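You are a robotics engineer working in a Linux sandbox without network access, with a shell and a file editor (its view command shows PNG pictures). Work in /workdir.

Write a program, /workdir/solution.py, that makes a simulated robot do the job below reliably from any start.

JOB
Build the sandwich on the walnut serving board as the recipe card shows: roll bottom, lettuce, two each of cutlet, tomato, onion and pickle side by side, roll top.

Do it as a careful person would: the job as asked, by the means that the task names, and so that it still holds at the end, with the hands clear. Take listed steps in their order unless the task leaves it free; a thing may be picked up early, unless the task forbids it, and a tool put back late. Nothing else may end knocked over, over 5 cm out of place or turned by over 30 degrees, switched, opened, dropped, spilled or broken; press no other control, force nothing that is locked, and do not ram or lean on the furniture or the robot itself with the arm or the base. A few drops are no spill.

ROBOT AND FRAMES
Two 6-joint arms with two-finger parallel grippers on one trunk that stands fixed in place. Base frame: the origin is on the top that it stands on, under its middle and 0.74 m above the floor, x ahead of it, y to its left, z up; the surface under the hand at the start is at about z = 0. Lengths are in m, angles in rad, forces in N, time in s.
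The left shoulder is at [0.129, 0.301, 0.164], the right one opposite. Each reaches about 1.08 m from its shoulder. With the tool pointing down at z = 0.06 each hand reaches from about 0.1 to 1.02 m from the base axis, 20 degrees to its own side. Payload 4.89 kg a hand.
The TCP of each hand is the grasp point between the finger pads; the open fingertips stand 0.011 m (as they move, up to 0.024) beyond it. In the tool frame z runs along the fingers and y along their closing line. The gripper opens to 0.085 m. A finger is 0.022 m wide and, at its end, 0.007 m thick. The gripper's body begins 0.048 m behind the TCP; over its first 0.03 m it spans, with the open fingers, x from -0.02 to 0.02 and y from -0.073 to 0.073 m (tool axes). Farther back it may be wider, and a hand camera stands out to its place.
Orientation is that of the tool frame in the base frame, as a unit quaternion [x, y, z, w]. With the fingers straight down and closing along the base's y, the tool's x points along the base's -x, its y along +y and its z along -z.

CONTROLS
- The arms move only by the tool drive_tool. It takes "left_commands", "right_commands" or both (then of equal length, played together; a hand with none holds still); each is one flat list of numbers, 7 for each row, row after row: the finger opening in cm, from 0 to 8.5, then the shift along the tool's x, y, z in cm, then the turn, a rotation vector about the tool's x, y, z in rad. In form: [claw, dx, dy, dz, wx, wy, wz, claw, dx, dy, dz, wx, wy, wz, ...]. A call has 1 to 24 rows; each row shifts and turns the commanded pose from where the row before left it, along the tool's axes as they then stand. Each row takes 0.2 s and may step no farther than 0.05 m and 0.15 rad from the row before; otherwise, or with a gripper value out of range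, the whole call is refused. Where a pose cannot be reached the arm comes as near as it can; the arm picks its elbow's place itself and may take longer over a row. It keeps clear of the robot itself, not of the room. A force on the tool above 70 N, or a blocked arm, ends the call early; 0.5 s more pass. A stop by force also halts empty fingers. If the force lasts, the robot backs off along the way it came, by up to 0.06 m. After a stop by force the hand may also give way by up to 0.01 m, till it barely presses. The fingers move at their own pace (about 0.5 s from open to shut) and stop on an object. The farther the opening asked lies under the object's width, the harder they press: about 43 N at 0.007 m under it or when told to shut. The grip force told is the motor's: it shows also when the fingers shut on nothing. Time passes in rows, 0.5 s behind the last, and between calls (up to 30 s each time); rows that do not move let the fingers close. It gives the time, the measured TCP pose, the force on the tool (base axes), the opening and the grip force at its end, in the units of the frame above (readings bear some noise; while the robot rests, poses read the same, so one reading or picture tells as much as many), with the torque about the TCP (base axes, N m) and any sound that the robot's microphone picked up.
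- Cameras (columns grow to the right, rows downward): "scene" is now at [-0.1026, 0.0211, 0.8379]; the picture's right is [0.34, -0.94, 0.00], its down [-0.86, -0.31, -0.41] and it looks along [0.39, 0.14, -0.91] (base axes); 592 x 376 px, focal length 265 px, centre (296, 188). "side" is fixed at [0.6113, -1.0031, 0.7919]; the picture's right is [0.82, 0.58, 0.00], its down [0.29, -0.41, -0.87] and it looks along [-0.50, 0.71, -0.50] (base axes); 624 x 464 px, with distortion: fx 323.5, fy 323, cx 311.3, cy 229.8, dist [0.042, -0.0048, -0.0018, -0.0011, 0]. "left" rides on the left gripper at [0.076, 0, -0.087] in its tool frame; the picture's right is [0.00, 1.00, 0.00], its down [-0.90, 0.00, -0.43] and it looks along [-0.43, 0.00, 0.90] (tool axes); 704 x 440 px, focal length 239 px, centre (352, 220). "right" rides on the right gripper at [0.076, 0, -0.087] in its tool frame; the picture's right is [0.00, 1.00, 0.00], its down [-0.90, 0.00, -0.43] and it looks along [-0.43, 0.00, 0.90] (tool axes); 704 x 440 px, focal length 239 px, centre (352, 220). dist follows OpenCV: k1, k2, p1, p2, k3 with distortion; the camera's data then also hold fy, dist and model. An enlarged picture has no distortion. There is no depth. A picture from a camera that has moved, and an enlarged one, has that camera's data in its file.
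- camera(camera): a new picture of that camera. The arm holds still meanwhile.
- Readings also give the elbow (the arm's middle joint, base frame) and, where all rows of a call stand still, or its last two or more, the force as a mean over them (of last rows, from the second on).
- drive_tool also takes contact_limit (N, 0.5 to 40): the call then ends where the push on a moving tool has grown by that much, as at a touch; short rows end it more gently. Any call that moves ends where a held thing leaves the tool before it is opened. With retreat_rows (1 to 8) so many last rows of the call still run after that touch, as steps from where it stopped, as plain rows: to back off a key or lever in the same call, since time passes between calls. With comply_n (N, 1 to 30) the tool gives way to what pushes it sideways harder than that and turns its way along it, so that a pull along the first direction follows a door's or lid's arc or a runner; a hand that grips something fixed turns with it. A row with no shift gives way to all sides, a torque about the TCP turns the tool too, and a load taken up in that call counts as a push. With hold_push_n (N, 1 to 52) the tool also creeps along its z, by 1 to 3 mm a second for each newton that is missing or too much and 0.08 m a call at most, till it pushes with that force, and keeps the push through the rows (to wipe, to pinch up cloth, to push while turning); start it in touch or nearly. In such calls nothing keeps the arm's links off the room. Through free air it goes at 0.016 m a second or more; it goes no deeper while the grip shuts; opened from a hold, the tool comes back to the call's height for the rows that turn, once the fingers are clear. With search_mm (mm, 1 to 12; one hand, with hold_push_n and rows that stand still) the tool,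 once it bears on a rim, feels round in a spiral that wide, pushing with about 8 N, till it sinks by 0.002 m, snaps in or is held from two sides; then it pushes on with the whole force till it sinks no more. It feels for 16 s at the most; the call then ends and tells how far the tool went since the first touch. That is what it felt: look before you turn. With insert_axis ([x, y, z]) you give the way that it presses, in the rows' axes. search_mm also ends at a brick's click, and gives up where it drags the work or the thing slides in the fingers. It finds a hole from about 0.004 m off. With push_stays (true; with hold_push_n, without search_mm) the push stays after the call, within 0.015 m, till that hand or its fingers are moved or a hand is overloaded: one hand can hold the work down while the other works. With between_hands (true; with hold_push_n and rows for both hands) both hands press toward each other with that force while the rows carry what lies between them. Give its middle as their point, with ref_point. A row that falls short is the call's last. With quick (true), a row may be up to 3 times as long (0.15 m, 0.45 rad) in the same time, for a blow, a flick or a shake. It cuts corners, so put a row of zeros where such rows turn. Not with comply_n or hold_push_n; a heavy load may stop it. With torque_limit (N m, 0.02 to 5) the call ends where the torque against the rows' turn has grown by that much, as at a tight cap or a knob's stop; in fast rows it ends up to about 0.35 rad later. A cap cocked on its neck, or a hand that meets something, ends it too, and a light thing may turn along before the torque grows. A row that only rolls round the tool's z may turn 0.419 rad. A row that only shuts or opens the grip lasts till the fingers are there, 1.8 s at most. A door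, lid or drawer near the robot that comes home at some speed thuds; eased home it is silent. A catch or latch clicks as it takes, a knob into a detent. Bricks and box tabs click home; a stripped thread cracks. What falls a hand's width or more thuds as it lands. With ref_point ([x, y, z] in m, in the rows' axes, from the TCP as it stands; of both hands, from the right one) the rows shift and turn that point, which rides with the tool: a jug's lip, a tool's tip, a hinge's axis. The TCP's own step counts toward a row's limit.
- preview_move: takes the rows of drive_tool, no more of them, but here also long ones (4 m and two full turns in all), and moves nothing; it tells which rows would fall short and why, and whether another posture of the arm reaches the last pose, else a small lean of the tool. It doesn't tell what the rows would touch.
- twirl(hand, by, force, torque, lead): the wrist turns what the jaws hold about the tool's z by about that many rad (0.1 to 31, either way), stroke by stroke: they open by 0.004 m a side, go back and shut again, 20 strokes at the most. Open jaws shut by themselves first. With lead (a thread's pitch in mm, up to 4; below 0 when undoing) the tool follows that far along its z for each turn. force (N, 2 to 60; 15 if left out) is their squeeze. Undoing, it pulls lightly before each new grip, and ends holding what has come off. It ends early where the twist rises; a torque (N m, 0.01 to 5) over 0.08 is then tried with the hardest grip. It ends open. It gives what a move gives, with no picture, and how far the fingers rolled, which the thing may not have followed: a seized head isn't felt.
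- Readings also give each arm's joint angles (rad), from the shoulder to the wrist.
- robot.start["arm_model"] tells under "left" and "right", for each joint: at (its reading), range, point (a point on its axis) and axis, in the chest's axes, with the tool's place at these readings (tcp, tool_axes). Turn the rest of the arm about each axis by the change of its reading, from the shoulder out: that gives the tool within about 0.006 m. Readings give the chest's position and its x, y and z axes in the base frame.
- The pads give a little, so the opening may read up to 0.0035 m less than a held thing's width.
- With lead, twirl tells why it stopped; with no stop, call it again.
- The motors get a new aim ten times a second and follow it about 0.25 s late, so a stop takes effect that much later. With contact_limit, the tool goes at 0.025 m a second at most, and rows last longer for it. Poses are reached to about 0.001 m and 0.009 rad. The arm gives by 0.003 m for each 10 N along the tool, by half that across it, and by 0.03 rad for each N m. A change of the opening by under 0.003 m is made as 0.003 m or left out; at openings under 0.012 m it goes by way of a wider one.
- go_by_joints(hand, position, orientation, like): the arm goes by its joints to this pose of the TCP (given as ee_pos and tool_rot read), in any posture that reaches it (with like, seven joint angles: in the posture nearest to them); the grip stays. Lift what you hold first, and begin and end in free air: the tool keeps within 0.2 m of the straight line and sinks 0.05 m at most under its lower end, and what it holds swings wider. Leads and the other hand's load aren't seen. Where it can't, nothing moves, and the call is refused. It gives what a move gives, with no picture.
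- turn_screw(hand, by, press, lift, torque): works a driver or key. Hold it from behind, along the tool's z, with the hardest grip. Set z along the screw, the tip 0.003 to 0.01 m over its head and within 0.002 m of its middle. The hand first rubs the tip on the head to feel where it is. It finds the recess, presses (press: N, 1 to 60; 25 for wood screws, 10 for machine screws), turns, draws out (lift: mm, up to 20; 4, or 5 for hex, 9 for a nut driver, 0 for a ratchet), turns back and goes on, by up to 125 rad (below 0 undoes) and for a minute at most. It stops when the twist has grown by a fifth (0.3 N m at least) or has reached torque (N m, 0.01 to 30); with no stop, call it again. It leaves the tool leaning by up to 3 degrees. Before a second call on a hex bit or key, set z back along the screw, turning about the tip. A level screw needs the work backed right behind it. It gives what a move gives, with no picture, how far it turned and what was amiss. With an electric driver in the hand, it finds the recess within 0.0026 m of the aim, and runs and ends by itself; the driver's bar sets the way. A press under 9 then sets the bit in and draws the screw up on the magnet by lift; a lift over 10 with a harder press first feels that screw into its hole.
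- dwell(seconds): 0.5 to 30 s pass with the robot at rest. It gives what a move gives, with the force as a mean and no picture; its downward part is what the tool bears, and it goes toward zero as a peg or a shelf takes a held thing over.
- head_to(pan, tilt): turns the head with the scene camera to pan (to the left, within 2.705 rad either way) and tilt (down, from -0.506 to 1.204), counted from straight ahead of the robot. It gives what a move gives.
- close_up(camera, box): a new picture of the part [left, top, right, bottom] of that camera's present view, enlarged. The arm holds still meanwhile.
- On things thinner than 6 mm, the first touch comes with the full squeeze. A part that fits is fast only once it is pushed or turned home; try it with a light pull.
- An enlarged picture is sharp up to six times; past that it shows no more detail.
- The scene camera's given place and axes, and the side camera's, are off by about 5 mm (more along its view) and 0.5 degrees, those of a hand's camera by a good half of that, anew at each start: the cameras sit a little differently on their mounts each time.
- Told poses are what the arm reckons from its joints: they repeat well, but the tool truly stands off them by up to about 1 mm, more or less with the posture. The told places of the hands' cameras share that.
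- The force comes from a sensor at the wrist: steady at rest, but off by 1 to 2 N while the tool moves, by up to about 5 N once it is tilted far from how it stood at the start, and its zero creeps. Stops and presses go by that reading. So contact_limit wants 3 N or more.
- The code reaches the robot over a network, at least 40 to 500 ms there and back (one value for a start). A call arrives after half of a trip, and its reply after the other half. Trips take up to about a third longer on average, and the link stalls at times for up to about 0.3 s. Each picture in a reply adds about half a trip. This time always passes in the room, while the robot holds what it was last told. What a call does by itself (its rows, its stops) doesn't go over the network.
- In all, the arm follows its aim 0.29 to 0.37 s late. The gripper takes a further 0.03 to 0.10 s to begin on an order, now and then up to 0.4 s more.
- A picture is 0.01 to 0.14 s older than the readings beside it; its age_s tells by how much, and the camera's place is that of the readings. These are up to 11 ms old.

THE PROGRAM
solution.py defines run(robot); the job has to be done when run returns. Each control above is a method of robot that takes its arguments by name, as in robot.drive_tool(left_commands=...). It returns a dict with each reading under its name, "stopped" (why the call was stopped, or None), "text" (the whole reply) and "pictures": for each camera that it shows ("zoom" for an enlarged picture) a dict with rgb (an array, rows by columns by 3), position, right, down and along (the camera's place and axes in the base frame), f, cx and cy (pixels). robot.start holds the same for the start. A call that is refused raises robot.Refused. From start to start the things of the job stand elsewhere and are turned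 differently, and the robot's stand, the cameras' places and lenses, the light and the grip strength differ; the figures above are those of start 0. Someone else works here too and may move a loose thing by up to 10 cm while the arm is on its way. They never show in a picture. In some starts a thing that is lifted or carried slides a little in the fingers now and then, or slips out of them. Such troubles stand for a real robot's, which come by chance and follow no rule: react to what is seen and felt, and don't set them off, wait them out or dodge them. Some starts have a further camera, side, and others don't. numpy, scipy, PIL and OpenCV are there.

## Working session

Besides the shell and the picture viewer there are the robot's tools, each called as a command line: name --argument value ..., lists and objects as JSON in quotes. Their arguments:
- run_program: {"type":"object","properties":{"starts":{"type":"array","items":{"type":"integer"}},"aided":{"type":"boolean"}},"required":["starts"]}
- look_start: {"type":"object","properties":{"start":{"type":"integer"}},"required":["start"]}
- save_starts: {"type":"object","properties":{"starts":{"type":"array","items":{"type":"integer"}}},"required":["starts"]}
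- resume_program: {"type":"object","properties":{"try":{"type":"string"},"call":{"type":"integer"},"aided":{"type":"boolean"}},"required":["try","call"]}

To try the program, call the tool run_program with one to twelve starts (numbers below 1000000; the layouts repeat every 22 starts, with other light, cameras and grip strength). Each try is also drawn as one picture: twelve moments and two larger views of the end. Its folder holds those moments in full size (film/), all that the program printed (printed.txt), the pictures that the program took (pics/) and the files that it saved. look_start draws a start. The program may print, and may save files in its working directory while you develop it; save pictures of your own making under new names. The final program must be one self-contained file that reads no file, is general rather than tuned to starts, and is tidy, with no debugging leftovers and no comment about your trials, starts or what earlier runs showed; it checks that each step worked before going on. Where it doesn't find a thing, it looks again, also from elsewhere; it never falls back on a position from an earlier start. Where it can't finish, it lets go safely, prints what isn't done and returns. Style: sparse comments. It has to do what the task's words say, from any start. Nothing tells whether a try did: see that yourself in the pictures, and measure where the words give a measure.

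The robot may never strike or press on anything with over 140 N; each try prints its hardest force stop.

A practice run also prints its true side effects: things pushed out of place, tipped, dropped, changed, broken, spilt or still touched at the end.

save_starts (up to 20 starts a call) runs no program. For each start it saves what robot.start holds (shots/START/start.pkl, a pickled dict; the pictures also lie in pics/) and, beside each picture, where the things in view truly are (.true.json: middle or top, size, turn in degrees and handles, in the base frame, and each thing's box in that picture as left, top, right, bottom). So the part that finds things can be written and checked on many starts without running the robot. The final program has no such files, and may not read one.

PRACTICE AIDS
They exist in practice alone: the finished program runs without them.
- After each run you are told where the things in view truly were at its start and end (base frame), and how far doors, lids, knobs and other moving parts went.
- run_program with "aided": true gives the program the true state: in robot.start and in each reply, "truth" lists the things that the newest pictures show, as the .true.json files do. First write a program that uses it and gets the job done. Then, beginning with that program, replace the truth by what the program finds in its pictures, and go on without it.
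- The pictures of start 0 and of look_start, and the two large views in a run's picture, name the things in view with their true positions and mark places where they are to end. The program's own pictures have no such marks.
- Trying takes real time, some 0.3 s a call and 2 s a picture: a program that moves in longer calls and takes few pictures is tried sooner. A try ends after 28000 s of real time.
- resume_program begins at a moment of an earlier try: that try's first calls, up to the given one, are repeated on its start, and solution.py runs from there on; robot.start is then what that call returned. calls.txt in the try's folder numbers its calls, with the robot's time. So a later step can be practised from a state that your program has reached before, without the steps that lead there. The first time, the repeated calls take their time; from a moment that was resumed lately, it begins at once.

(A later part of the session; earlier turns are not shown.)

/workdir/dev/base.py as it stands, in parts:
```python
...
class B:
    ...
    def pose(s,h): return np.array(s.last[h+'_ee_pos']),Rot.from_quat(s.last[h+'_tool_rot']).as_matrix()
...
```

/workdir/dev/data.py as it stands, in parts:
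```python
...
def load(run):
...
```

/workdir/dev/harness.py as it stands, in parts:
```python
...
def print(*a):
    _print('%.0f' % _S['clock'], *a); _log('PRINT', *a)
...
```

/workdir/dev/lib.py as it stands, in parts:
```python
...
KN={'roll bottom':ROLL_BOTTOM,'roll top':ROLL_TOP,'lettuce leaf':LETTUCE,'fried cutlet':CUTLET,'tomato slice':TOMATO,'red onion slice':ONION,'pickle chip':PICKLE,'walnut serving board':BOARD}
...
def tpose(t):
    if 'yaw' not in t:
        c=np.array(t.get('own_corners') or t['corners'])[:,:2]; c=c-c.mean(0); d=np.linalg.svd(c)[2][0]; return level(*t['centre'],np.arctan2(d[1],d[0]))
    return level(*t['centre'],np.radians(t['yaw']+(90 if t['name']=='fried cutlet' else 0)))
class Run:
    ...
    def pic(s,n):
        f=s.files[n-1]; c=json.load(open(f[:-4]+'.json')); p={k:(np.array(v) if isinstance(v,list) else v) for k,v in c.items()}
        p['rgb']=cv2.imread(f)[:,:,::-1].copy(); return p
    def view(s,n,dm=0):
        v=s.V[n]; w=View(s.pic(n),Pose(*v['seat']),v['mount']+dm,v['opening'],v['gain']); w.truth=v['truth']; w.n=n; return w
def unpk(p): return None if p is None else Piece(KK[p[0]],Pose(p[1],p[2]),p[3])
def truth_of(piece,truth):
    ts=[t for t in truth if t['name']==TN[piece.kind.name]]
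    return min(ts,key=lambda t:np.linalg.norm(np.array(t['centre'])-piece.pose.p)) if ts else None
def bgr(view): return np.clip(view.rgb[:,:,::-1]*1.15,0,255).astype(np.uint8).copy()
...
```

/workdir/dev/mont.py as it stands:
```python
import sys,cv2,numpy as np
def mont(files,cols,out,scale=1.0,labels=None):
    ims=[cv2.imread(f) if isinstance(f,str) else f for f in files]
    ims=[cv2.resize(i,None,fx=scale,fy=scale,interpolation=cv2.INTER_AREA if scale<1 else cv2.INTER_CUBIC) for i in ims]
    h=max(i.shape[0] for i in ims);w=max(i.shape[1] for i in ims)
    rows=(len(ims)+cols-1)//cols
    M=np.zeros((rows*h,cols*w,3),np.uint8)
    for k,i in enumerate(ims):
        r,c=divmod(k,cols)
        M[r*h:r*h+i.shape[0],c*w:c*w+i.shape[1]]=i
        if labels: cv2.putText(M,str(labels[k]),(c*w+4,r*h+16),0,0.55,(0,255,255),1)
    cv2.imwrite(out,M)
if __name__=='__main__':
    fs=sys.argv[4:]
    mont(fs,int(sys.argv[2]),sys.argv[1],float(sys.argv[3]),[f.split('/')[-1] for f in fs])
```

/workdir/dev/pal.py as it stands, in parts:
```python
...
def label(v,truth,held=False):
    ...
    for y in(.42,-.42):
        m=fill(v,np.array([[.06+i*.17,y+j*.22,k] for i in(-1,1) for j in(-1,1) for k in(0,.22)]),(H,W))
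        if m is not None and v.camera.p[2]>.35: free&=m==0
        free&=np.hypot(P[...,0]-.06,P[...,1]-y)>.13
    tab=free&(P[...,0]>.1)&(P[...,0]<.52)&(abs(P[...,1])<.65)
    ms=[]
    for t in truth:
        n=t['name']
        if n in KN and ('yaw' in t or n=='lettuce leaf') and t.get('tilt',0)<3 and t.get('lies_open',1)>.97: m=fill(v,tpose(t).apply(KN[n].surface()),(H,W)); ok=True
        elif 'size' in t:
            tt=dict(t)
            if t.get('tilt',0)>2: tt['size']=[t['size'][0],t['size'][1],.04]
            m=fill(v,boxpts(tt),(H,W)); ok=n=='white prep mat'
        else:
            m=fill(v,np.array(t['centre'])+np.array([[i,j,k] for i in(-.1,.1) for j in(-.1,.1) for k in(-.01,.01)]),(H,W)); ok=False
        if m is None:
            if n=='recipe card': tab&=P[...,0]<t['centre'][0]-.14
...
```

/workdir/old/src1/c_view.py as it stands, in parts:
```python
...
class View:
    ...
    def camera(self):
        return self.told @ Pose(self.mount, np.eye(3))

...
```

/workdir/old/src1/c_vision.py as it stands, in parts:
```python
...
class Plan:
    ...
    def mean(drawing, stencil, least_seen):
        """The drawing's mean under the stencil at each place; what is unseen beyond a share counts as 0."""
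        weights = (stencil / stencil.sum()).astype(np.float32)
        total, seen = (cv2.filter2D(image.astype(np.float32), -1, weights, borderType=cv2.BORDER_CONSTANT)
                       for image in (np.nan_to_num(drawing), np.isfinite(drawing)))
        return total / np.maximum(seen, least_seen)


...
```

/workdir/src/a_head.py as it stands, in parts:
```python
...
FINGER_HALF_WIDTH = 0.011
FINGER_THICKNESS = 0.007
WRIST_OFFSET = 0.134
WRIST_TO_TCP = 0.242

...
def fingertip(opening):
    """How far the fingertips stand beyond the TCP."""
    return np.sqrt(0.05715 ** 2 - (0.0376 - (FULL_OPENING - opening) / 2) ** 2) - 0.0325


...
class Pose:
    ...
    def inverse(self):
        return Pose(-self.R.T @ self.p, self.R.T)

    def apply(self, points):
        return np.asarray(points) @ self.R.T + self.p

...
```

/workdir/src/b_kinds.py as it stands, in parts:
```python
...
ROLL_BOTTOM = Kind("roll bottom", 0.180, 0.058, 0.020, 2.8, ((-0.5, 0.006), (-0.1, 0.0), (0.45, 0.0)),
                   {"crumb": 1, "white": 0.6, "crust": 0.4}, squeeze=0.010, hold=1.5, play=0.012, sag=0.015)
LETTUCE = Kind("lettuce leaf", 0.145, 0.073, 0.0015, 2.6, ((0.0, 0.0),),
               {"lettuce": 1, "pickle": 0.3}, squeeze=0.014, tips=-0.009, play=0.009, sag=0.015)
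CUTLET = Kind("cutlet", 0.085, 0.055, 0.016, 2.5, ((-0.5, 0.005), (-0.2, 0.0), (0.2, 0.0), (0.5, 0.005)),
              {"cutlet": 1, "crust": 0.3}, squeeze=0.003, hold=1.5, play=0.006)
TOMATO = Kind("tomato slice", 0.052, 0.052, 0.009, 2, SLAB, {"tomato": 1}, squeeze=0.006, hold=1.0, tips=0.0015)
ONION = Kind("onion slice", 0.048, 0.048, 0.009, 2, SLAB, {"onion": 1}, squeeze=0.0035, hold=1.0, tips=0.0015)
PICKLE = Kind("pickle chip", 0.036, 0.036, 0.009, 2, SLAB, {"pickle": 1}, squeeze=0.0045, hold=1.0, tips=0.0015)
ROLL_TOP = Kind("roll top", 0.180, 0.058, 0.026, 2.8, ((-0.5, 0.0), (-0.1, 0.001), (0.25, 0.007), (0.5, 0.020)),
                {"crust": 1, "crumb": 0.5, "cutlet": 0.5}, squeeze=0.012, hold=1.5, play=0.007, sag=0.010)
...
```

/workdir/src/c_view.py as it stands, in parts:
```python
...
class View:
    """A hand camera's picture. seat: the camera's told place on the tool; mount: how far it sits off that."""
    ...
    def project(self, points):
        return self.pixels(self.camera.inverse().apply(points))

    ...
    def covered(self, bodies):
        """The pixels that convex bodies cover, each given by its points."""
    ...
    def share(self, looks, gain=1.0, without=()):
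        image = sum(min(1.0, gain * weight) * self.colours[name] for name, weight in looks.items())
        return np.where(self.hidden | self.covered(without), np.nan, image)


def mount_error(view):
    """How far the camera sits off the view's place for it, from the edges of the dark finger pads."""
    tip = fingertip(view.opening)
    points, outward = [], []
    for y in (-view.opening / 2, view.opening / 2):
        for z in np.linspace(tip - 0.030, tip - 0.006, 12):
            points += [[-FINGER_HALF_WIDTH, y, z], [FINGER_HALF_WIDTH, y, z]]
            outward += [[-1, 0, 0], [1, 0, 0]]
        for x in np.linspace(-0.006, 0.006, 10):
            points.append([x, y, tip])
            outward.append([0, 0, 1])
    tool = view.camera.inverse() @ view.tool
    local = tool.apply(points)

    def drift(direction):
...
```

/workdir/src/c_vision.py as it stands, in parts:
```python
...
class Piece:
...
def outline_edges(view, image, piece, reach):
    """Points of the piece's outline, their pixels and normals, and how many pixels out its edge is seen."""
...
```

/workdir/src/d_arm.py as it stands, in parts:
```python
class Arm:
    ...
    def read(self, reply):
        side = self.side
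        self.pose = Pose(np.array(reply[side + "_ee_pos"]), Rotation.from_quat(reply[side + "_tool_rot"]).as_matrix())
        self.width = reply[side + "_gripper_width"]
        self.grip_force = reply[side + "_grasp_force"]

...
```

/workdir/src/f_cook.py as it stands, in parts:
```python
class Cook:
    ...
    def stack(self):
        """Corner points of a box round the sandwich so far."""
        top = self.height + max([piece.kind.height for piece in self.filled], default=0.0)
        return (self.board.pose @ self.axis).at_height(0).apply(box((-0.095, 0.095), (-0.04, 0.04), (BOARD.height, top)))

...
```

View /workdir/dev/m2.png

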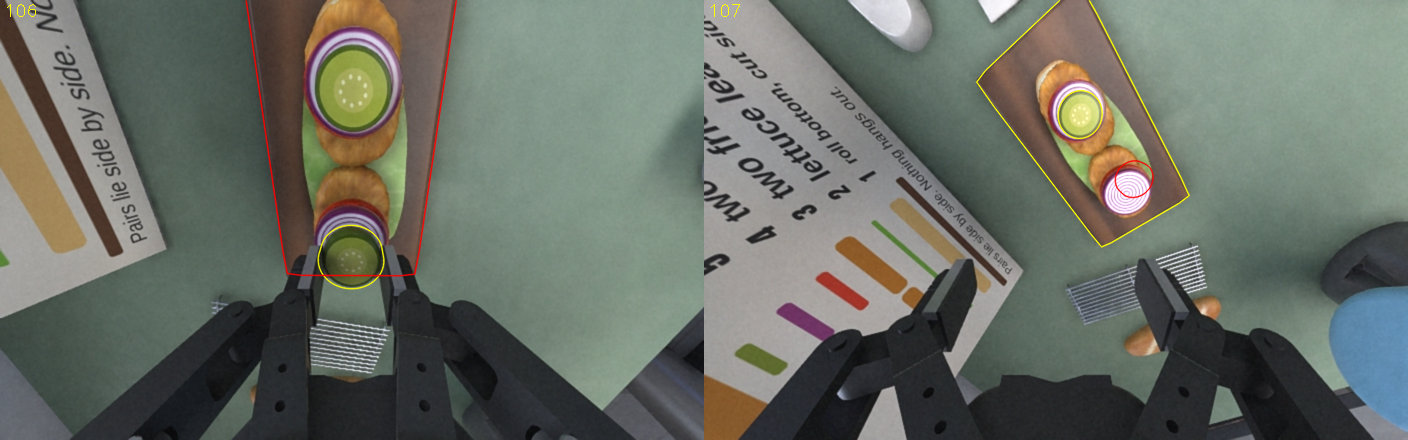

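```bash
cd /workdir && cat > dev/cal2.py <<'EOF'
from lib import *
rows=[]
for r in sorted(glob.glob('/workdir/runs/009_*')+glob.glob('/workdir/runs/010_*')):
    R=Run(r); done=set()
    for e in R.events:
        if not e['r'] or e['r'][3]<.9 or e['who'] not in('find','pick','check_load','find_board'): continue
        p=unpk(e['r'])
        if p.kind in (LETTUCE,ROLL_BOTTOM,ROLL_TOP): continue
        for n in e['views']:
            if n in done: continue
            done.add(n); v=R.view(n); t=truth_of(p,v.truth)
            if not t or t.get('tilt',0)>2 or np.linalg.norm(t['centre']-p.pose.p)>.008: continue
            q=Piece(p.kind,tpose(t))
            pts,mid,nor,off=outline_edges(v,v.share(p.kind.looks,2.0),q,0.005)
            ok=np.isfinite(off)
            if ok.sum()<20: continue
            loc=v.camera.inverse().apply(q.pose.apply(pts[ok]))
            side=R.files[n-1]; 
            rows.append(dict(run=r[-11:],seat=tuple(np.round(v.tool.inverse().apply(v.camera.p)*1e3,1)),side='L' if np.linalg.norm(R.V[n]['mount']-0)<-1 else '',who=e['who'],kind=p.kind.name,loc=loc,nor=nor[ok],off=off[ok]/v.f,mount=R.V[n]['mount'],toolR=(v.camera.inverse()@v.tool).R,n=n))
pickle.dump(rows,open('/workdir/dev/cal2.pkl','wb')); print(len(rows))
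EOF
cd dev && time python3 cal2.py
cat > cal3.py <<'EOF'
import pickle,numpy as np,collections
from scipy.optimize import least_squares
rows=pickle.load(open('cal2.pkl','rb'))
kinds=sorted({r['kind'] for r in rows})
def J(r):
    X,Y,Z=r['loc'].T; nx,ny=r['nor'].T; x,y=X/Z,Y/Z
    # camera moved by dm: local -= dm ; camera turned by w: local -= w x local
    d=np.stack([nx/Z,ny/Z,-(nx*x+ny*y)/Z],1)
    Jw=-np.cross(r['loc'],d); K=np.zeros((len(X),len(kinds))); K[:,kinds.index(r['kind'])]=1/Z
    w=Z/np.sqrt(len(X))
    return np.hstack([-d,Jw,K])*w[:,None],r['off']*w
def solve(rs,cols):
    A=np.vstack([J(r)[0] for r in rs]); b=np.concatenate([J(r)[1] for r in rs])
    x=np.zeros(A.shape[1]); s=least_squares(lambda x:np.append(A[:,cols]@x-b,1e-3*x),np.zeros(len(cols)),loss='soft_l1',f_scale=1e-4); x[cols]=s.x
    return x,np.sqrt(np.mean((A@x-b)**2)*len(b)/len(rs))*1e3,np.sqrt(np.mean(b**2)*len(b)/len(rs))*1e3
K=list(range(6,6+len(kinds))); print(kinds)
np.set_printoptions(precision=2,suppress=True,linewidth=160)
for cols in([0,1,2]+K,list(range(6))+K):
    x,e,e0=solve(rows,cols); print(x*1e3,e,e0)
print('tool axes',rows[0]['toolR'].T@solve(rows,[0,1,2]+K)[0][:3]*1e3)
G=collections.defaultdict(list)
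for r in rows:
    for k in G:
        if k[0]==r['run'] and np.linalg.norm(np.array(k[1])-r['mount']*1e3)<.9: G[k].append(r); break
    else: G[(r['run'],tuple((r['mount']*1e3).round(1).tolist()))].append(r)
for k,rs in G.items():
    if len(rs)>6:
        x,e,e0=solve(rs,[0,1,2]+K); x2,e2,_=solve(rs,list(range(6))+K); print(k,len(rs),x[:3]*1e3,round(e0,2),round(e,2),x2[:6]*1e3,round(e2,2))
EOF
python3 cal3.py
```

```text
338
['cutlet', 'onion slice', 'pickle chip', 'serving board', 'tomato slice']
[ 0.13 -2.07 -0.78  0.    0.    0.   -0.01 -0.41 -0.87 -0.46 -0.67] 0.9216843338241415 1.925491685325766
[-0.41 -3.02 -1.6  -5.25  2.83 -0.55  0.16 -0.31 -0.79 -0.3  -0.55] 0.9035272473754385 1.925491685325766
tool axes [2.2  0.12 0.18]
('/009_start0', (6.3, -1.0, -0.0)) 27 [-0.2  -2.13 -0.81] 1.89 0.79 [-1.43 -2.94 -1.61 -4.06  6.32 -2.48] 0.73
('/009_start0', (-2.4, 1.9, -0.5)) 7 [ 0.86 -1.79 -0.86] 1.78 0.56 [ 0.97 -1.89 -0.91 -0.39 -2.34  9.28] 0.47
('/009_start8', (1.0, 0.6, -6.8)) 11 [-0.17 -2.05 -0.67] 1.66 0.84 [-0.59 -2.42 -1.04 -1.74  2.73 -4.  ] 0.83
('/009_start8', (-2.0, 1.6, -0.7)) 13 [-0.39 -1.92 -1.38] 1.74 0.49 [-0.67 -2.69 -2.01 -4.36  1.27  0.41] 0.48
('010_start13', (2.1, 1.2, 2.4)) 11 [-0.05 -2.13 -0.68] 1.94 0.83 [-0.43 -3.15 -1.74 -5.57  2.19 -1.44] 0.81
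('010_start13', (-0.4, 1.1, -5.0)) 30 [ 0.81 -1.85 -0.09] 1.76 0.59 [  0.16  -3.8   -1.94 -10.77   2.78   1.86] 0.53
('010_start14', (3.6, -3.2, -2.7)) 22 [ 0.12 -1.39 -0.35] 1.47 0.77 [-0.24 -3.05 -1.65 -9.14  1.23  3.47] 0.72
('010_start17', (-0.6, -1.0, -6.7)) 25 [-0.14 -3.04 -1.58] 2.48 0.85 [-0.1  -3.1  -1.62 -0.31 -0.31  0.6 ] 0.85
('010_start17', (1.6, 2.4, 2.8)) 14 [ 0.82 -1.49 -0.02] 1.53 0.64 [ -1.03  -3.53  -1.71 -11.59   8.7    3.53] 0.51
('010_start19', (0.5, 2.1, 6.8)) 17 [-0.12 -2.7  -0.8 ] 2.18 0.82 [-1.43 -2.54 -0.64  0.81  7.34 -4.02] 0.75
('/010_start2', (2.2, 3.8, 1.0)) 17 [ 1.15 -1.32  0.84] 1.64 0.91 [ -0.07  -3.69  -1.68 -13.31   6.36  -1.64] 0.76
('/010_start2', (-3.6, 3.1, 2.5)) 10 [-0.43 -2.51  0.4 ] 2.11 0.64 [  0.25  -5.42  -1.95 -16.19  -3.32  -0.06] 0.53
('010_start20', (0.4, 0.5, -1.5)) 12 [ 0.47 -1.7  -1.25] 1.7 0.85 [-0.84 -2.14 -1.64 -2.21  5.79  0.87] 0.79
('010_start20', (4.6, 4.2, 5.9)) 24 [ 0.37 -1.74  1.08] 1.59 0.74 [ -0.56  -5.47  -1.98 -21.75   5.83  -2.41] 0.6
('/010_start3', (-2.0, 1.9, 4.6)) 17 [ 0.12 -2.2  -1.47] 1.97 0.79 [-0.29 -2.58 -1.9  -1.99  1.33  3.68] 0.76
('/010_start3', (-2.2, 5.6, -0.9)) 25 [-0.31 -2.51 -1.04] 2.25 0.68 [ 0.76 -3.55 -2.   -6.07 -5.89  1.12] 0.64
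('/010_start4', (1.0, 2.2, 2.8)) 21 [ 0.43 -2.87 -0.24] 2.35 0.73 [-0.41 -4.24 -1.47 -8.2   4.07  1.67] 0.7
('/010_start6', (1.8, 5.0, -1.7)) 7 [-0.2  -2.18 -0.4 ] 1.95 0.74 [-1.37 -3.94 -2.33 -9.01  6.68 -4.44] 0.57
('/010_start6', (4.4, 1.0, -4.7)) 17 [-0.42 -2.05 -1.64] 2.02 0.78 [ 0.17 -2.13 -1.69 -0.45 -2.9  -0.57] 0.78
real	0m33.296s
user	0m29.321s
sys	0m3.459s
```

```bash
cd /workdir/dev && cat > o1.py <<'EOF'
from lib import *
R=Run('/workdir/runs/010_start14'); ims=[]
for n in (3,9):
  v0=R.view(n)
  if v0.f>300: v0=R.view(n+1 if R.view(n+1).f<300 else n-1)
  n=v0.n
  for dm in (0,np.array([0.13,-2.07,-0.78])*1e-3):
    v=R.view(n,dm); im=np.clip(R.pic(n)['rgb'][:,:,::-1].astype(float)/255,0,1)**.5*255
    x0,y0,S=400,235,5; im=cv2.resize(im[y0:y0+120,x0:x0+130].astype(np.uint8),None,fx=S,fy=S,interpolation=cv2.INTER_CUBIC)
    tip=fingertip(v.opening); g=v.opening/2
    for y in (g,):
        P=v.project(v.tool.apply([[-.011,y,tip-.0375],[-.011,y,tip],[.011,y,tip],[.011,y,tip-.0375]])); P=(P-[x0,y0]+.5)*S-.5
        cv2.polylines(im,[(P*16).astype(np.int32)],True,(0,255,255),1,cv2.LINE_AA,4)
    ims.append(im)
mont(ims[:2],2,'/workdir/dev/m1.png',1.0,['est','corr'])
EOF
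python3 o1.py
```

```text
(no output)
```

View /workdir/dev/m1.png

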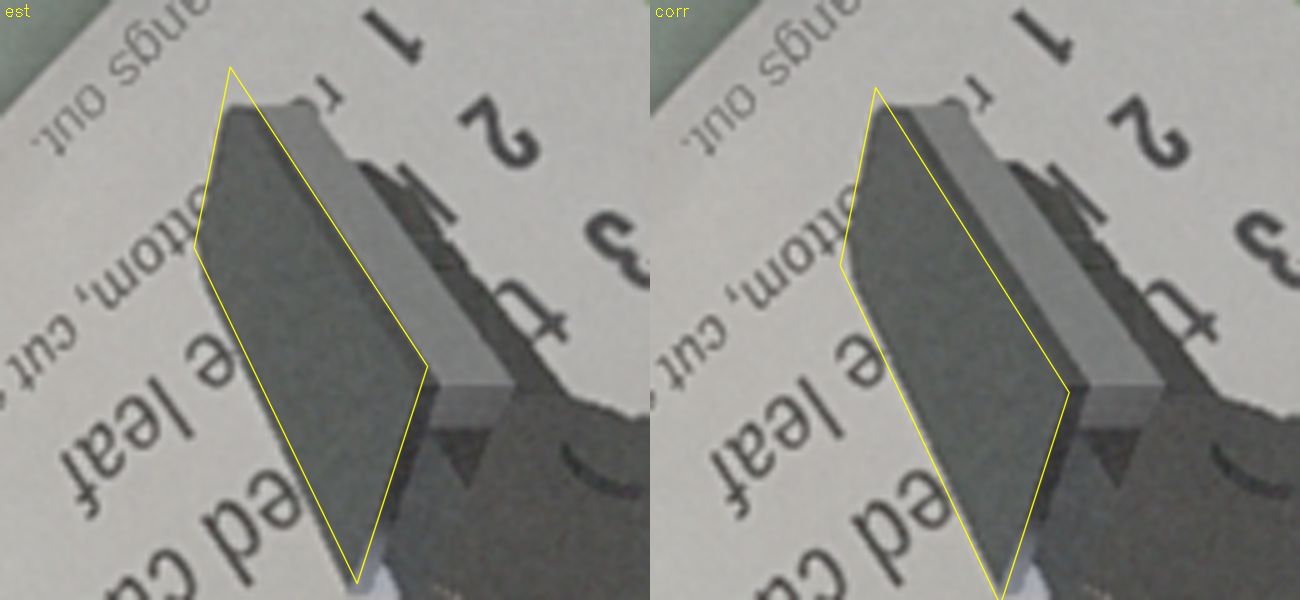

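```bash
cd /workdir/dev && cat > o2.py <<'EOF'
import lib
from lib import *
src=open('/workdir/src/c_view.py').read(); src=src[src.index('def mount_error'):]
vs=[]
for r in sorted(glob.glob('/workdir/runs/010_*')):
    R=Run(r); c=0
    for n in sorted(k for k in R.V if k):
        if R.V[n]['opening']>.084:
            p=R.pic(n)
            if p['f']<300 and p['rgb'].shape[1]==704:
                vs.append(View(p,Pose(*R.V[n]['seat']),np.zeros(3),R.V[n]['opening'],R.V[n]['gain'])); c+=1
                if c==4: break
base=np.array([mount_error(v) for v in vs])
for t in(.0006,.001,.0014):
  for hw in (.011,.0105):
    g=dict(vars(lib)); g['FINGER_HALF_WIDTH']=hw; exec(src.replace('[FINGER_HALF_WIDTH, y, z]]','[FINGER_HALF_WIDTH, y + np.sign(y) * %f, z]]'%t),g)
    d=np.array([g['mount_error'](v) for v in vs])-base
    print(t,hw,np.median(d,0).round(5)*1e3,(d.std(0)*1e3).round(2))
EOF
python3 o2.py
```

```text
0.0006 0.011 [ 0.   -0.77 -0.5 ] [0.08 0.16 0.2 ]
0.0006 0.0105 [ 0.   -0.23 -0.25] [0.1  0.24 0.34]
0.001 0.011 [ 0.   -1.2  -0.65] [0.08 0.19 0.21]
0.001 0.0105 [ 0.   -0.83 -0.5 ] [0.07 0.16 0.2 ]
0.0014 0.011 [ 0.   -1.5  -0.87] [0.11 0.2  0.22]
0.0014 0.0105 [ 0.   -1.33 -0.8 ] [0.08 0.18 0.21]
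```

```bash
cd /workdir && python3 - <<'EOF'
import re
p='src/c_view.py'; s=open(p).read()
s=s.replace("[FINGER_HALF_WIDTH, y, z]]","[FINGER_HALF_WIDTH, y + np.sign(y) * PAD_THICKNESS, z]]"); open(p,'w').write(s)
p='src/a_head.py'; s=open(p).read()
s=s.replace("FINGER_THICKNESS = 0.007\n","FINGER_THICKNESS = 0.007\nPAD_THICKNESS = 0.002\n"); open(p,'w').write(s)
EOF
cd dev && cat > crops.py <<'EOF'
from lib import *
# crops of every slice seen from close by, with the share of its own colour
out=[]
for r in sorted(glob.glob('/workdir/runs/009_*')+glob.glob('/workdir/runs/010_*')):
    R=Run(r); DM=np.array([0.13,-2.07,-0.78])*1e-3
    for n in sorted({n for e in R.events for n in e['views']}):
        v=R.view(n,DM)
        for t in v.truth:
            k=KN.get(t['name'])
            if k in(TOMATO,ONION,PICKLE,CUTLET,LETTUCE,ROLL_TOP,ROLL_BOTTOM) and t.get('lies_open',1)>.9:
                q=Piece(k,tpose(t)); uv=v.project(q.points); H,W=v.grey.shape
                if v.camera.inverse().apply(q.pose.p)[2]>.27 or uv.min()<0 or (uv.max(0)>[W,H]).any(): continue
                m=v.covered([q.pose.apply(k.surface*[.8,.8,1])]); sh=v.share(k.looks)[m]
                if np.isfinite(sh).mean()<.9: continue
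                c=uv.mean(0); h=np.ptp(uv,axis=0).max()*.65
                im=cv2.warpAffine(bgr(v),np.array([[45/h,0,45-c[0]*45/h],[0,45/h,45-c[1]*45/h]]),(90,90))
                out.append((k.name,float(np.nanmean(sh)),r.split('start')[1]+':%d'%n,im))
pickle.dump(out,open('crops.pkl','wb'))
ims=[];lab=[]
for k in(TOMATO,ONION,PICKLE,CUTLET,LETTUCE,ROLL_TOP,ROLL_BOTTOM):
    o=sorted([x for x in out if x[0]==k.name],key=lambda x:x[1]); print(k.name,len(o),np.percentile([x[1] for x in o],[1,5,10,25,50]).round(2))
    for x in o[:14]:
        im=x[3].copy(); cv2.putText(im,'%s %.2f'%(x[2],x[1]),(1,10),0,.33,(0,255,255)); ims.append(im)
cv2.imwrite('m1.png',np.vstack([np.hstack(ims[i:i+14]) for i in range(0,len(ims),14)]))
EOF
time python3 crops.py
```

```text
tomato slice 569 [0.   0.   0.   0.04 0.8 ]
onion slice 437 [0.   0.   0.08 0.22 0.8 ]
pickle chip 305 [0.   0.   0.01 0.74 0.92]
cutlet 647 [0.09 0.13 0.17 0.2  0.26]
lettuce leaf 353 [0.   0.02 0.07 0.13 0.16]
roll top 55 [0.35 0.48 0.52 0.59 0.79]
roll bottom 351 [0.   0.   0.01 0.02 0.05]
real	1m29.229s
user	1m20.338s
sys	0m8.178s
```

View /workdir/dev/m1.png

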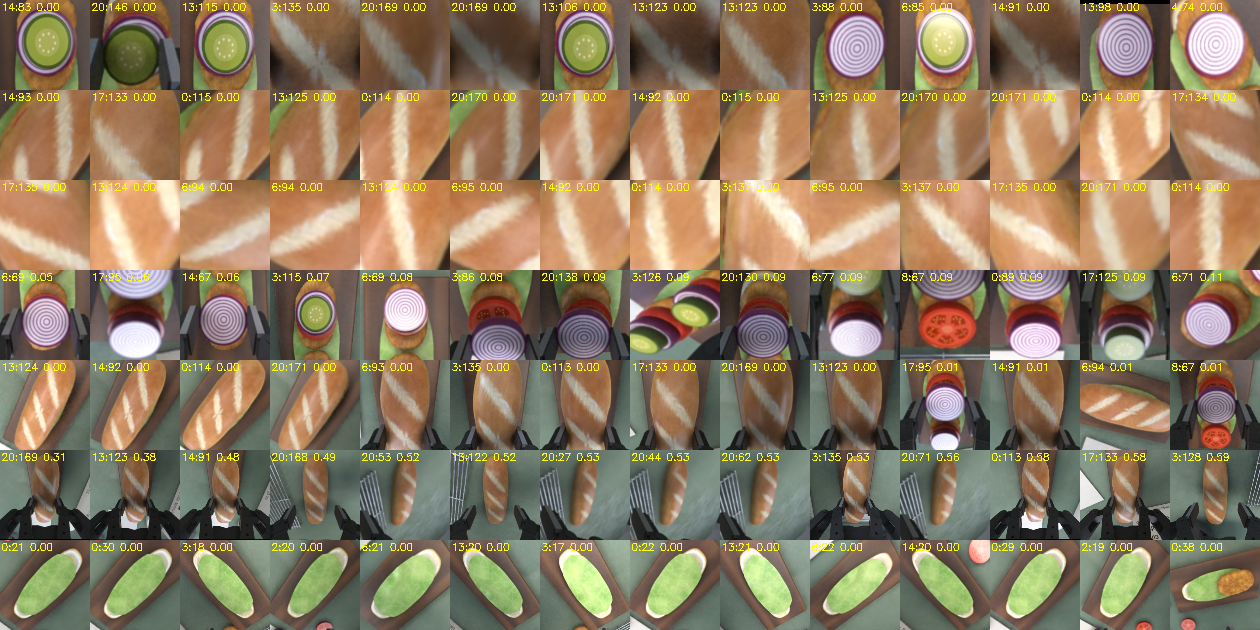

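```bash
cd /workdir/dev && python3 - <<'EOF'
s=open('crops.py').read()
s=s.replace("                m=v.covered([q.pose.apply(k.surface*[.8,.8,1])]); sh=v.share(k.looks)[m]\n",
"""                m=v.covered([q.pose.apply(k.surface*[.8,.8,1])])
                if (m&v.covered([Piece(KN[u['name']],tpose(u)).points for u in v.truth if u is not t and u['name'] in KN and u['centre'][2]>t['centre'][2]+.002])).sum()>.1*m.sum(): continue
                sh=v.share(k.looks)[m]
""")
open('crops.py','w').write(s)
EOF
time python3 crops.py; python3 -c "
import cv2; im=cv2.imread('m1.png'); cv2.imwrite('m1.png',cv2.resize(im,None,fx=1.25,fy=1.25))"
```

```text
tomato slice 301 [0.55 0.8  0.9  0.96 0.97]
onion slice 300 [0.24 0.56 0.64 0.78 0.89]
pickle chip 263 [0.19 0.43 0.66 0.87 0.94]
cutlet 260 [0.54 0.66 0.76 0.91 0.97]
lettuce leaf 62 [0.95 0.97 0.98 0.98 0.99]
roll top 55 [0.35 0.48 0.52 0.59 0.79]
roll bottom 65 [0.5  0.64 0.73 0.84 0.94]
real	1m27.073s
user	1m18.846s
sys	0m8.176s
```

View /workdir/dev/m1.png

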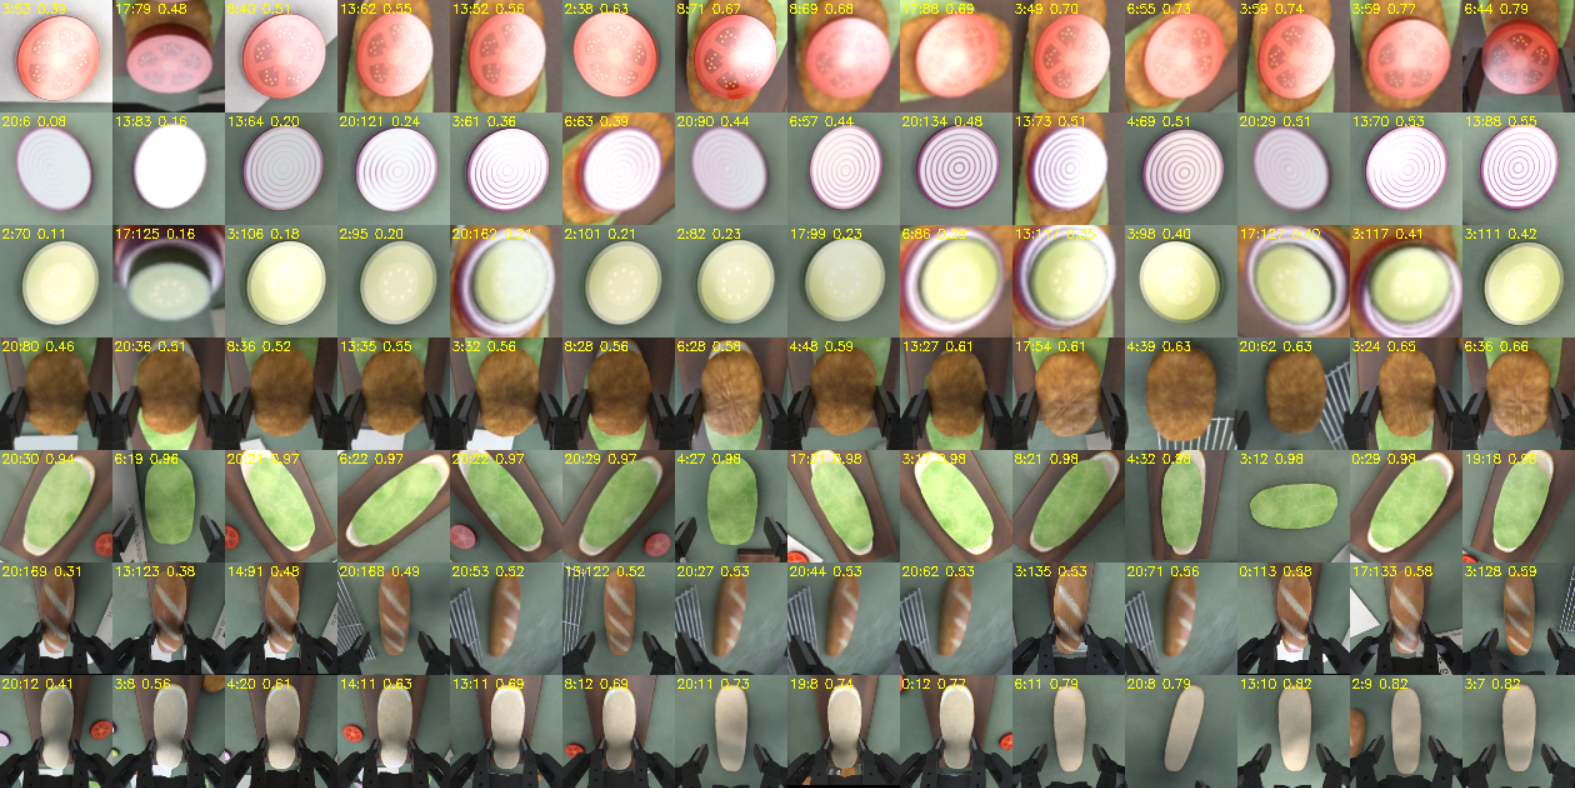

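```bash
cd /workdir && python3 - <<'EOF'
import re,glob,collections
G=collections.defaultdict(lambda:collections.defaultdict(list))
for r in sorted(glob.glob('runs/010*')+glob.glob('runs/009*')):
    st=None
    for l in open(r+'/log.txt'):
        m=re.search(r'find call \d+ (.*)',l)
        if m: kind=m[1].strip()
        if ' pick call' in l: st='pick'; cur=[]; G[kind][r.split('start')[1]].append(cur)
        if 'place call' in l or 'let_go call' in l: st=None
        m=re.search(r'set_opening (\S+) -> (\S+) force (\S+)',l)
        if m and st: cur.append('%.1f:%.1f'%(float(m[2])*1e3,float(m[3])))
        m=re.search(r'carry \w+ force (\S+)',l)
        if m and st: cur.append('[%.1f]'%float(m[1]))
for k in('cutlet','tomato slice','onion slice','pickle chip','roll bottom','roll top'):
    print(k); print('  ',' | '.join(s+': '+', '.join('>'.join(c) for c in v if c) for s,v in G[k].items()).replace('>[','['))
EOF
```

```text
cutlet
   0: 52.3:7.2, 52.3:5.7[4.7], 52.1:4.7[3.8] | 8: 52.3:4.1[4.0], 52.3:4.2[3.3] | 13: 53.1:1.4>51.2:9.9[9.8], 52.8:3.1[2.6] | 14: 53.3:1.3>51.5:4.7[4.9], 53.3:2.1[1.3] | 17: 52.7:2.3[2.1], 53.1:1.9, 52.7:1.6[1.7], 53.1:2.4[2.3] | 19: 53.2:2.0[1.9], 53.2:1.3>51.6:5.1[4.9] | 2: 53.2:1.6[2.1], 52.8:4.0[3.9] | 20: 51.9:0.6>50.4:4.8, 53.7:1.9[2.2], 52.8:1.3>50.8:4.5, 51.9:0.0>49.9:2.4, 52.8:1.8, 53.2:1.8[2.1] | 3: 49.6:17.6[1.6], 54.4:0.0>51.7:6.8[6.5] | 4: 52.8:1.6[1.6], 53.2:1.9[1.7] | 6: 53.2:1.3>51.7:8.3[7.8], 53.2:2.4[2.0]
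tomato slice
   0: 45.1:2.0[2.9], 46.8:2.4[2.5] | 8: 47.3:2.2[1.3], 46.8:2.4[1.1] | 13: 46.7:2.0[2.1], 46.7:2.4[1.4], 46.7:1.9[2.7] | 14: 46.8:2.2[1.6], 46.8:2.1[1.5] | 17: 46.8:1.5[1.9], 46.8:2.0[2.0], 46.8:2.1[1.5] | 19: 46.7:3.4[2.6], 48.4:3.4[1.6] | 2: 46.8:2.0[1.6], 44.9:3.0[2.3] | 20: 49.3:7.7[2.2], 46.9:1.7[1.5], 47.3:1.4[2.0] | 3: 47.3:2.2, 44.7:2.4[2.7], 47.7:7.6[1.6] | 4: 46.8:1.7[2.1], 46.8:2.2[1.9] | 6: 46.9:2.5[2.0], 46.9:6.7[2.6]
onion slice
   0: 46.1:3.8[4.3], 46.1:4.2[4.2] | 8: 46.1:3.6[2.9], 46.1:2.1[2.2] | 13: 46.1:4.9[4.1], 46.1:3.4[4.2], 45.6:3.6[3.5] | 14: 46.1:2.8[2.5], 46.1:2.7[2.6] | 17: 47.7:0.2>43.7:5.6[5.5], 46.0:3.7[3.8] | 19: 47.2:0.0>44.8:8.3[7.8] | 2: 45.6:4.3[4.5], 46.0:3.4[3.2] | 20: 46.0:3.2[2.5], 46.0:2.8[2.8], 46.0:3.2[3.6] | 3: 46.0:3.1[3.3], 45.6:3.1[3.5], 45.6:3.9[4.2] | 4: 45.6:3.9[4.5], 45.6:3.8[4.0] | 6: 45.5:3.5[3.3], 46.0:4.1[4.0]
pickle chip
   0: 31.9:1.7[2.0], 31.9:2.0[1.9] | 13: 32.3:2.0[1.7], 32.0:2.5[2.5], 32.0:1.9[2.0] | 14: 32.4:1.7[1.6], 32.8:2.7[1.5] | 17: 31.9:1.7[1.7], 31.9:1.7[2.0], 31.9:2.4[1.2] | 2: 31.9:1.8[2.0] | 20: 32.3:1.3[2.0], 31.9:2.2[1.7] | 3: 31.9:1.7[1.4], 31.9:2.3[1.4], 31.3:1.9[1.6] | 4: 32.1:3.1[2.0] | 6: 31.9:2.3[1.9], 31.9:1.9[1.6]
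roll bottom
   0: 46.3:2.3[1.7] | 8: 49.2:1.4>46.3:2.9[1.8] | 13: 46.7:2.9[2.1] | 14: 49.3:1.8[1.5] | 17: 48.7:2.2[1.2] | 19: 47.2:2.4[1.5] | 2: 48.8:1.1>43.9:3.0[2.9] | 20: 46.9:2.1[1.8] | 3: 46.8:2.3[2.3] | 4: 48.9:1.6[1.7] | 6: 48.8:1.7[1.0]
roll top
   0: 44.4:2.7[2.8] | 13: 46.7:1.8[2.3] | 14: 47.2:1.8[1.7] | 17: 44.7:3.0[2.8] | 20: 45.5:2.8[1.7] | 3: 46.8:1.7[2.2] | 6: 46.4:2.4[1.7]
```

```bash
cd /workdir && cp solution.py old/solution_010.py && cat > solution.py <<'EOF'
import numpy as np
def run(robot):
    def go(*ws):
        r = robot.drive_tool(right_commands=[v for w in ws for v in (w / 10, 0, 0, 0, 0, 0, 0)])
        return r["right_gripper_width"] * 1000
    for a in (71, 64, 58, 56):
        out = []
        for t in (52, 52, 51.5, 51, 50.5, 50, 52, 52):
            go(a); out.append("%.1f" % (go(t) - t))
        print("from", a, *out)
    for a in (85, 68, 55, 50):
        out = []
        for t in (46, 46, 45.5, 45, 44.5, 44, 46, 46):
            go(a); out.append("%.1f" % (go(t) - t))
        print("from", a, *out)
    for step in (1, 2, 2.5, 3.1):
        go(70); go(58); print("step", step, *["%.1f" % (go(58 - i * step) - (58 - i * step)) for i in range(1, 8)])
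    out = []
    for t in (52, 52, 51.5, 51, 50.5, 50, 52, 52):
        go(71); out.append("%.1f" % (go(t + 3.5, t + 3.5, t + 3.5, t, t) - t))
    print("two stage", *out)
EOF
```

```text
(no output)
```

run_program --starts '[0,13]' --aided true

```text
start 0: the program ran to its end; ended at 275 s after 180 calls; force stops 0; side effects: none; picture: runs/011_start0/film.png
truly, at the start (base frame, m): roll bottom middle [0.234, 0.619, 0.01], turned 155.0 degrees; lettuce leaf middle [0.49, -0.094, 0.019], its own corners [[0.472, -0.031, 0.017], [0.453, -0.145, 0.018], [0.507, -0.154, 0.018], [0.528, -0.041, 0.017]], 100% lying open; fried cutlet middle [0.281, 0.338, 0.021], turned 57.0 degrees; fried cutlet middle [0.426, 0.305, 0.02], turned -169.0 degrees; tomato slice middle [0.461, 0.036, 0.005], turned -88.0 degrees; tomato slice middle [0.201, 0.169, 0.005], turned -114.0 degrees; red onion slice middle [0.135, 0.019, 0.005], turned 156.0 degrees; red onion slice middle [0.284, -0.033, 0.011], turned 64.0 degrees; pickle chip middle [0.118, -0.171, 0.005], turned -162.0 degrees; pickle chip middle [0.451, -0.323, 0.005], turned -21.0 degrees; roll top middle [0.315, 0.486, 0.013], turned 5.0 degrees; walnut serving board middle [0.338, 0.142, 0.008], turned -88.0 degrees; recipe card middle [0.646, 0.134, 0.133], turned -89.0 degrees; white prep mat middle [0.3, -0.122, 0.003], turned -88.0 degrees; small draining rack middle [0.349, 0.347, 0.007], turned -88.0 degrees
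truly, at the end (base frame, m): roll bottom middle [0.234, 0.619, 0.01], turned 155.0 degrees; lettuce leaf middle [0.49, -0.094, 0.019], its own corners [[0.472, -0.031, 0.017], [0.453, -0.145, 0.018], [0.507, -0.154, 0.018], [0.528, -0.041, 0.017]], 100% lying open; fried cutlet middle [0.281, 0.338, 0.021], turned 57.0 degrees; fried cutlet middle [0.426, 0.305, 0.02], turned -169.0 degrees; tomato slice middle [0.461, 0.036, 0.005], turned -88.0 degrees; tomato slice middle [0.201, 0.169, 0.005], turned -114.0 degrees; red onion slice middle [0.135, 0.019, 0.005], turned 156.0 degrees; red onion slice middle [0.284, -0.033, 0.011], turned 64.0 degrees; pickle chip middle [0.118, -0.171, 0.005], turned -162.0 degrees; pickle chip middle [0.451, -0.323, 0.005], turned -21.0 degrees; roll top middle [0.315, 0.486, 0.013], turned 5.0 degrees; walnut serving board middle [0.338, 0.142, 0.008], turned -88.0 degrees; recipe card middle [0.646, 0.134, 0.133], turned -89.0 degrees; white prep mat middle [0.3, -0.122, 0.003], turned -88.0 degrees; small draining rack middle [0.349, 0.347, 0.007], turned -88.0 degrees
from 71 0.1 0.1 0.6 0.1 0.6 -0.1 0.1 0.1
from 64 0.1 0.1 0.6 0.1 0.6 -0.1 0.1 0.1
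from 58 0.1 0.1 0.6 0.1 0.6 -0.1 0.1 0.1
from 56 0.1 0.1 0.6 0.1 0.6 -0.1 0.1 0.1
from 85 0.1 0.1 -0.4 0.1 0.6 -0.1 0.1 0.1
from 68 0.1 0.1 0.6 -0.1 0.4 -0.1 0.1 0.1
from 55 0.1 0.1 0.6 -0.1 0.4 -0.1 0.1 0.1
from 50 0.1 0.1 0.6 -0.1 0.4 -0.1 0.1 0.1
step 1 1.1 2.1 -0.3 0.7 1.7 0.1 1.1
step 2 2.1 0.0 2.0 -0.1 1.9 0.1 2.1
step 2.5 -0.8 1.7 0.4 0.0 -0.6 1.9 0.3
step 3.1 -0.2 0.3 0.0 0.5 0.2 0.7 0.4
two stage 0.1 0.1 0.6 -0.1 0.4 -0.1 0.1 0.1

start 13: the program ran to its end; ended at 206 s after 180 calls; force stops 0; side effects: none; picture: runs/011_start13/film.png
truly, at the start (base frame, m): roll bottom middle [0.318, 0.54, 0.01], turned -49.0 degrees; lettuce leaf middle [0.452, -0.192, 0.019], its own corners [[0.413, -0.14, 0.017], [0.437, -0.253, 0.018], [0.491, -0.242, 0.018], [0.468, -0.128, 0.017]], 100% lying open; fried cutlet middle [0.23, 0.247, 0.008], turned -64.0 degrees; fried cutlet middle [0.431, 0.223, 0.021], turned 179.0 degrees; tomato slice middle [0.239, -0.263, 0.011], turned -83.0 degrees; tomato slice middle [0.355, -0.213, 0.011], turned -32.0 degrees; red onion slice middle [0.138, -0.214, 0.005], turned -113.0 degrees; red onion slice middle [0.148, 0.001, 0.005], turned -161.0 degrees; pickle chip middle [0.452, -0.323, 0.005], turned 49.0 degrees; pickle chip middle [0.261, -0.34, 0.01], turned 104.0 degrees; roll top middle [0.371, 0.379, 0.013], turned 11.0 degrees; walnut serving board middle [0.344, 0.037, 0.008], turned -85.0 degrees; recipe card middle [0.628, -0.056, 0.133], turned -86.0 degrees; small draining rack middle [0.387, 0.261, 0.007], turned -98.0 degrees; white prep mat middle [0.29, -0.225, 0.003], turned -90.0 degrees
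truly, at the end (base frame, m): roll bottom middle [0.318, 0.54, 0.01], turned -49.0 degrees; lettuce leaf middle [0.452, -0.192, 0.019], its own corners [[0.413, -0.14, 0.017], [0.437, -0.253, 0.018], [0.491, -0.242, 0.018], [0.468, -0.128, 0.017]], 100% lying open; fried cutlet middle [0.23, 0.247, 0.008], turned -64.0 degrees; fried cutlet middle [0.431, 0.223, 0.021], turned 179.0 degrees; tomato slice middle [0.239, -0.263, 0.011], turned -83.0 degrees; tomato slice middle [0.355, -0.213, 0.011], turned -32.0 degrees; red onion slice middle [0.138, -0.214, 0.005], turned -113.0 degrees; red onion slice middle [0.148, 0.001, 0.005], turned -161.0 degrees; pickle chip middle [0.452, -0.323, 0.005], turned 49.0 degrees; pickle chip middle [0.261, -0.34, 0.01], turned 104.0 degrees; roll top middle [0.371, 0.379, 0.013], turned 11.0 degrees; walnut serving board middle [0.344, 0.037, 0.008], turned -85.0 degrees; recipe card middle [0.628, -0.056, 0.133], turned -86.0 degrees; small draining rack middle [0.387, 0.261, 0.007], turned -98.0 degrees; white prep mat middle [0.29, -0.225, 0.003], turned -90.0 degrees
from 71 0.5 0.5 -0.3 0.2 -0.1 0.4 0.5 0.5
from 64 0.5 0.5 -0.3 0.2 -0.1 0.4 0.5 0.5
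from 58 0.5 0.5 -0.3 0.2 -0.1 0.4 0.5 0.5
from 56 0.5 0.5 -0.3 0.2 -0.1 0.4 0.5 0.5
from 85 0.4 0.4 -0.4 0.1 0.6 0.0 0.1 0.1
from 68 0.1 0.1 0.6 -0.2 0.3 0.0 0.1 0.1
from 55 0.1 0.1 0.6 -0.2 0.3 0.0 0.1 0.1
from 50 0.1 0.1 0.6 -0.2 0.3 0.0 0.1 0.1
step 1 0.9 1.9 -0.3 0.7 1.7 0.0 1.0
step 2 1.9 0.1 2.1 -0.1 -1.3 0.7 0.0
step 2.5 -0.3 -1.0 1.5 0.0 -0.4 -1.1 1.4
step 3.1 0.3 0.2 0.6 0.5 -0.6 -0.2 -0.3
two stage 0.0 0.0 -0.3 0.2 -0.1 0.4 0.5 0.5
```

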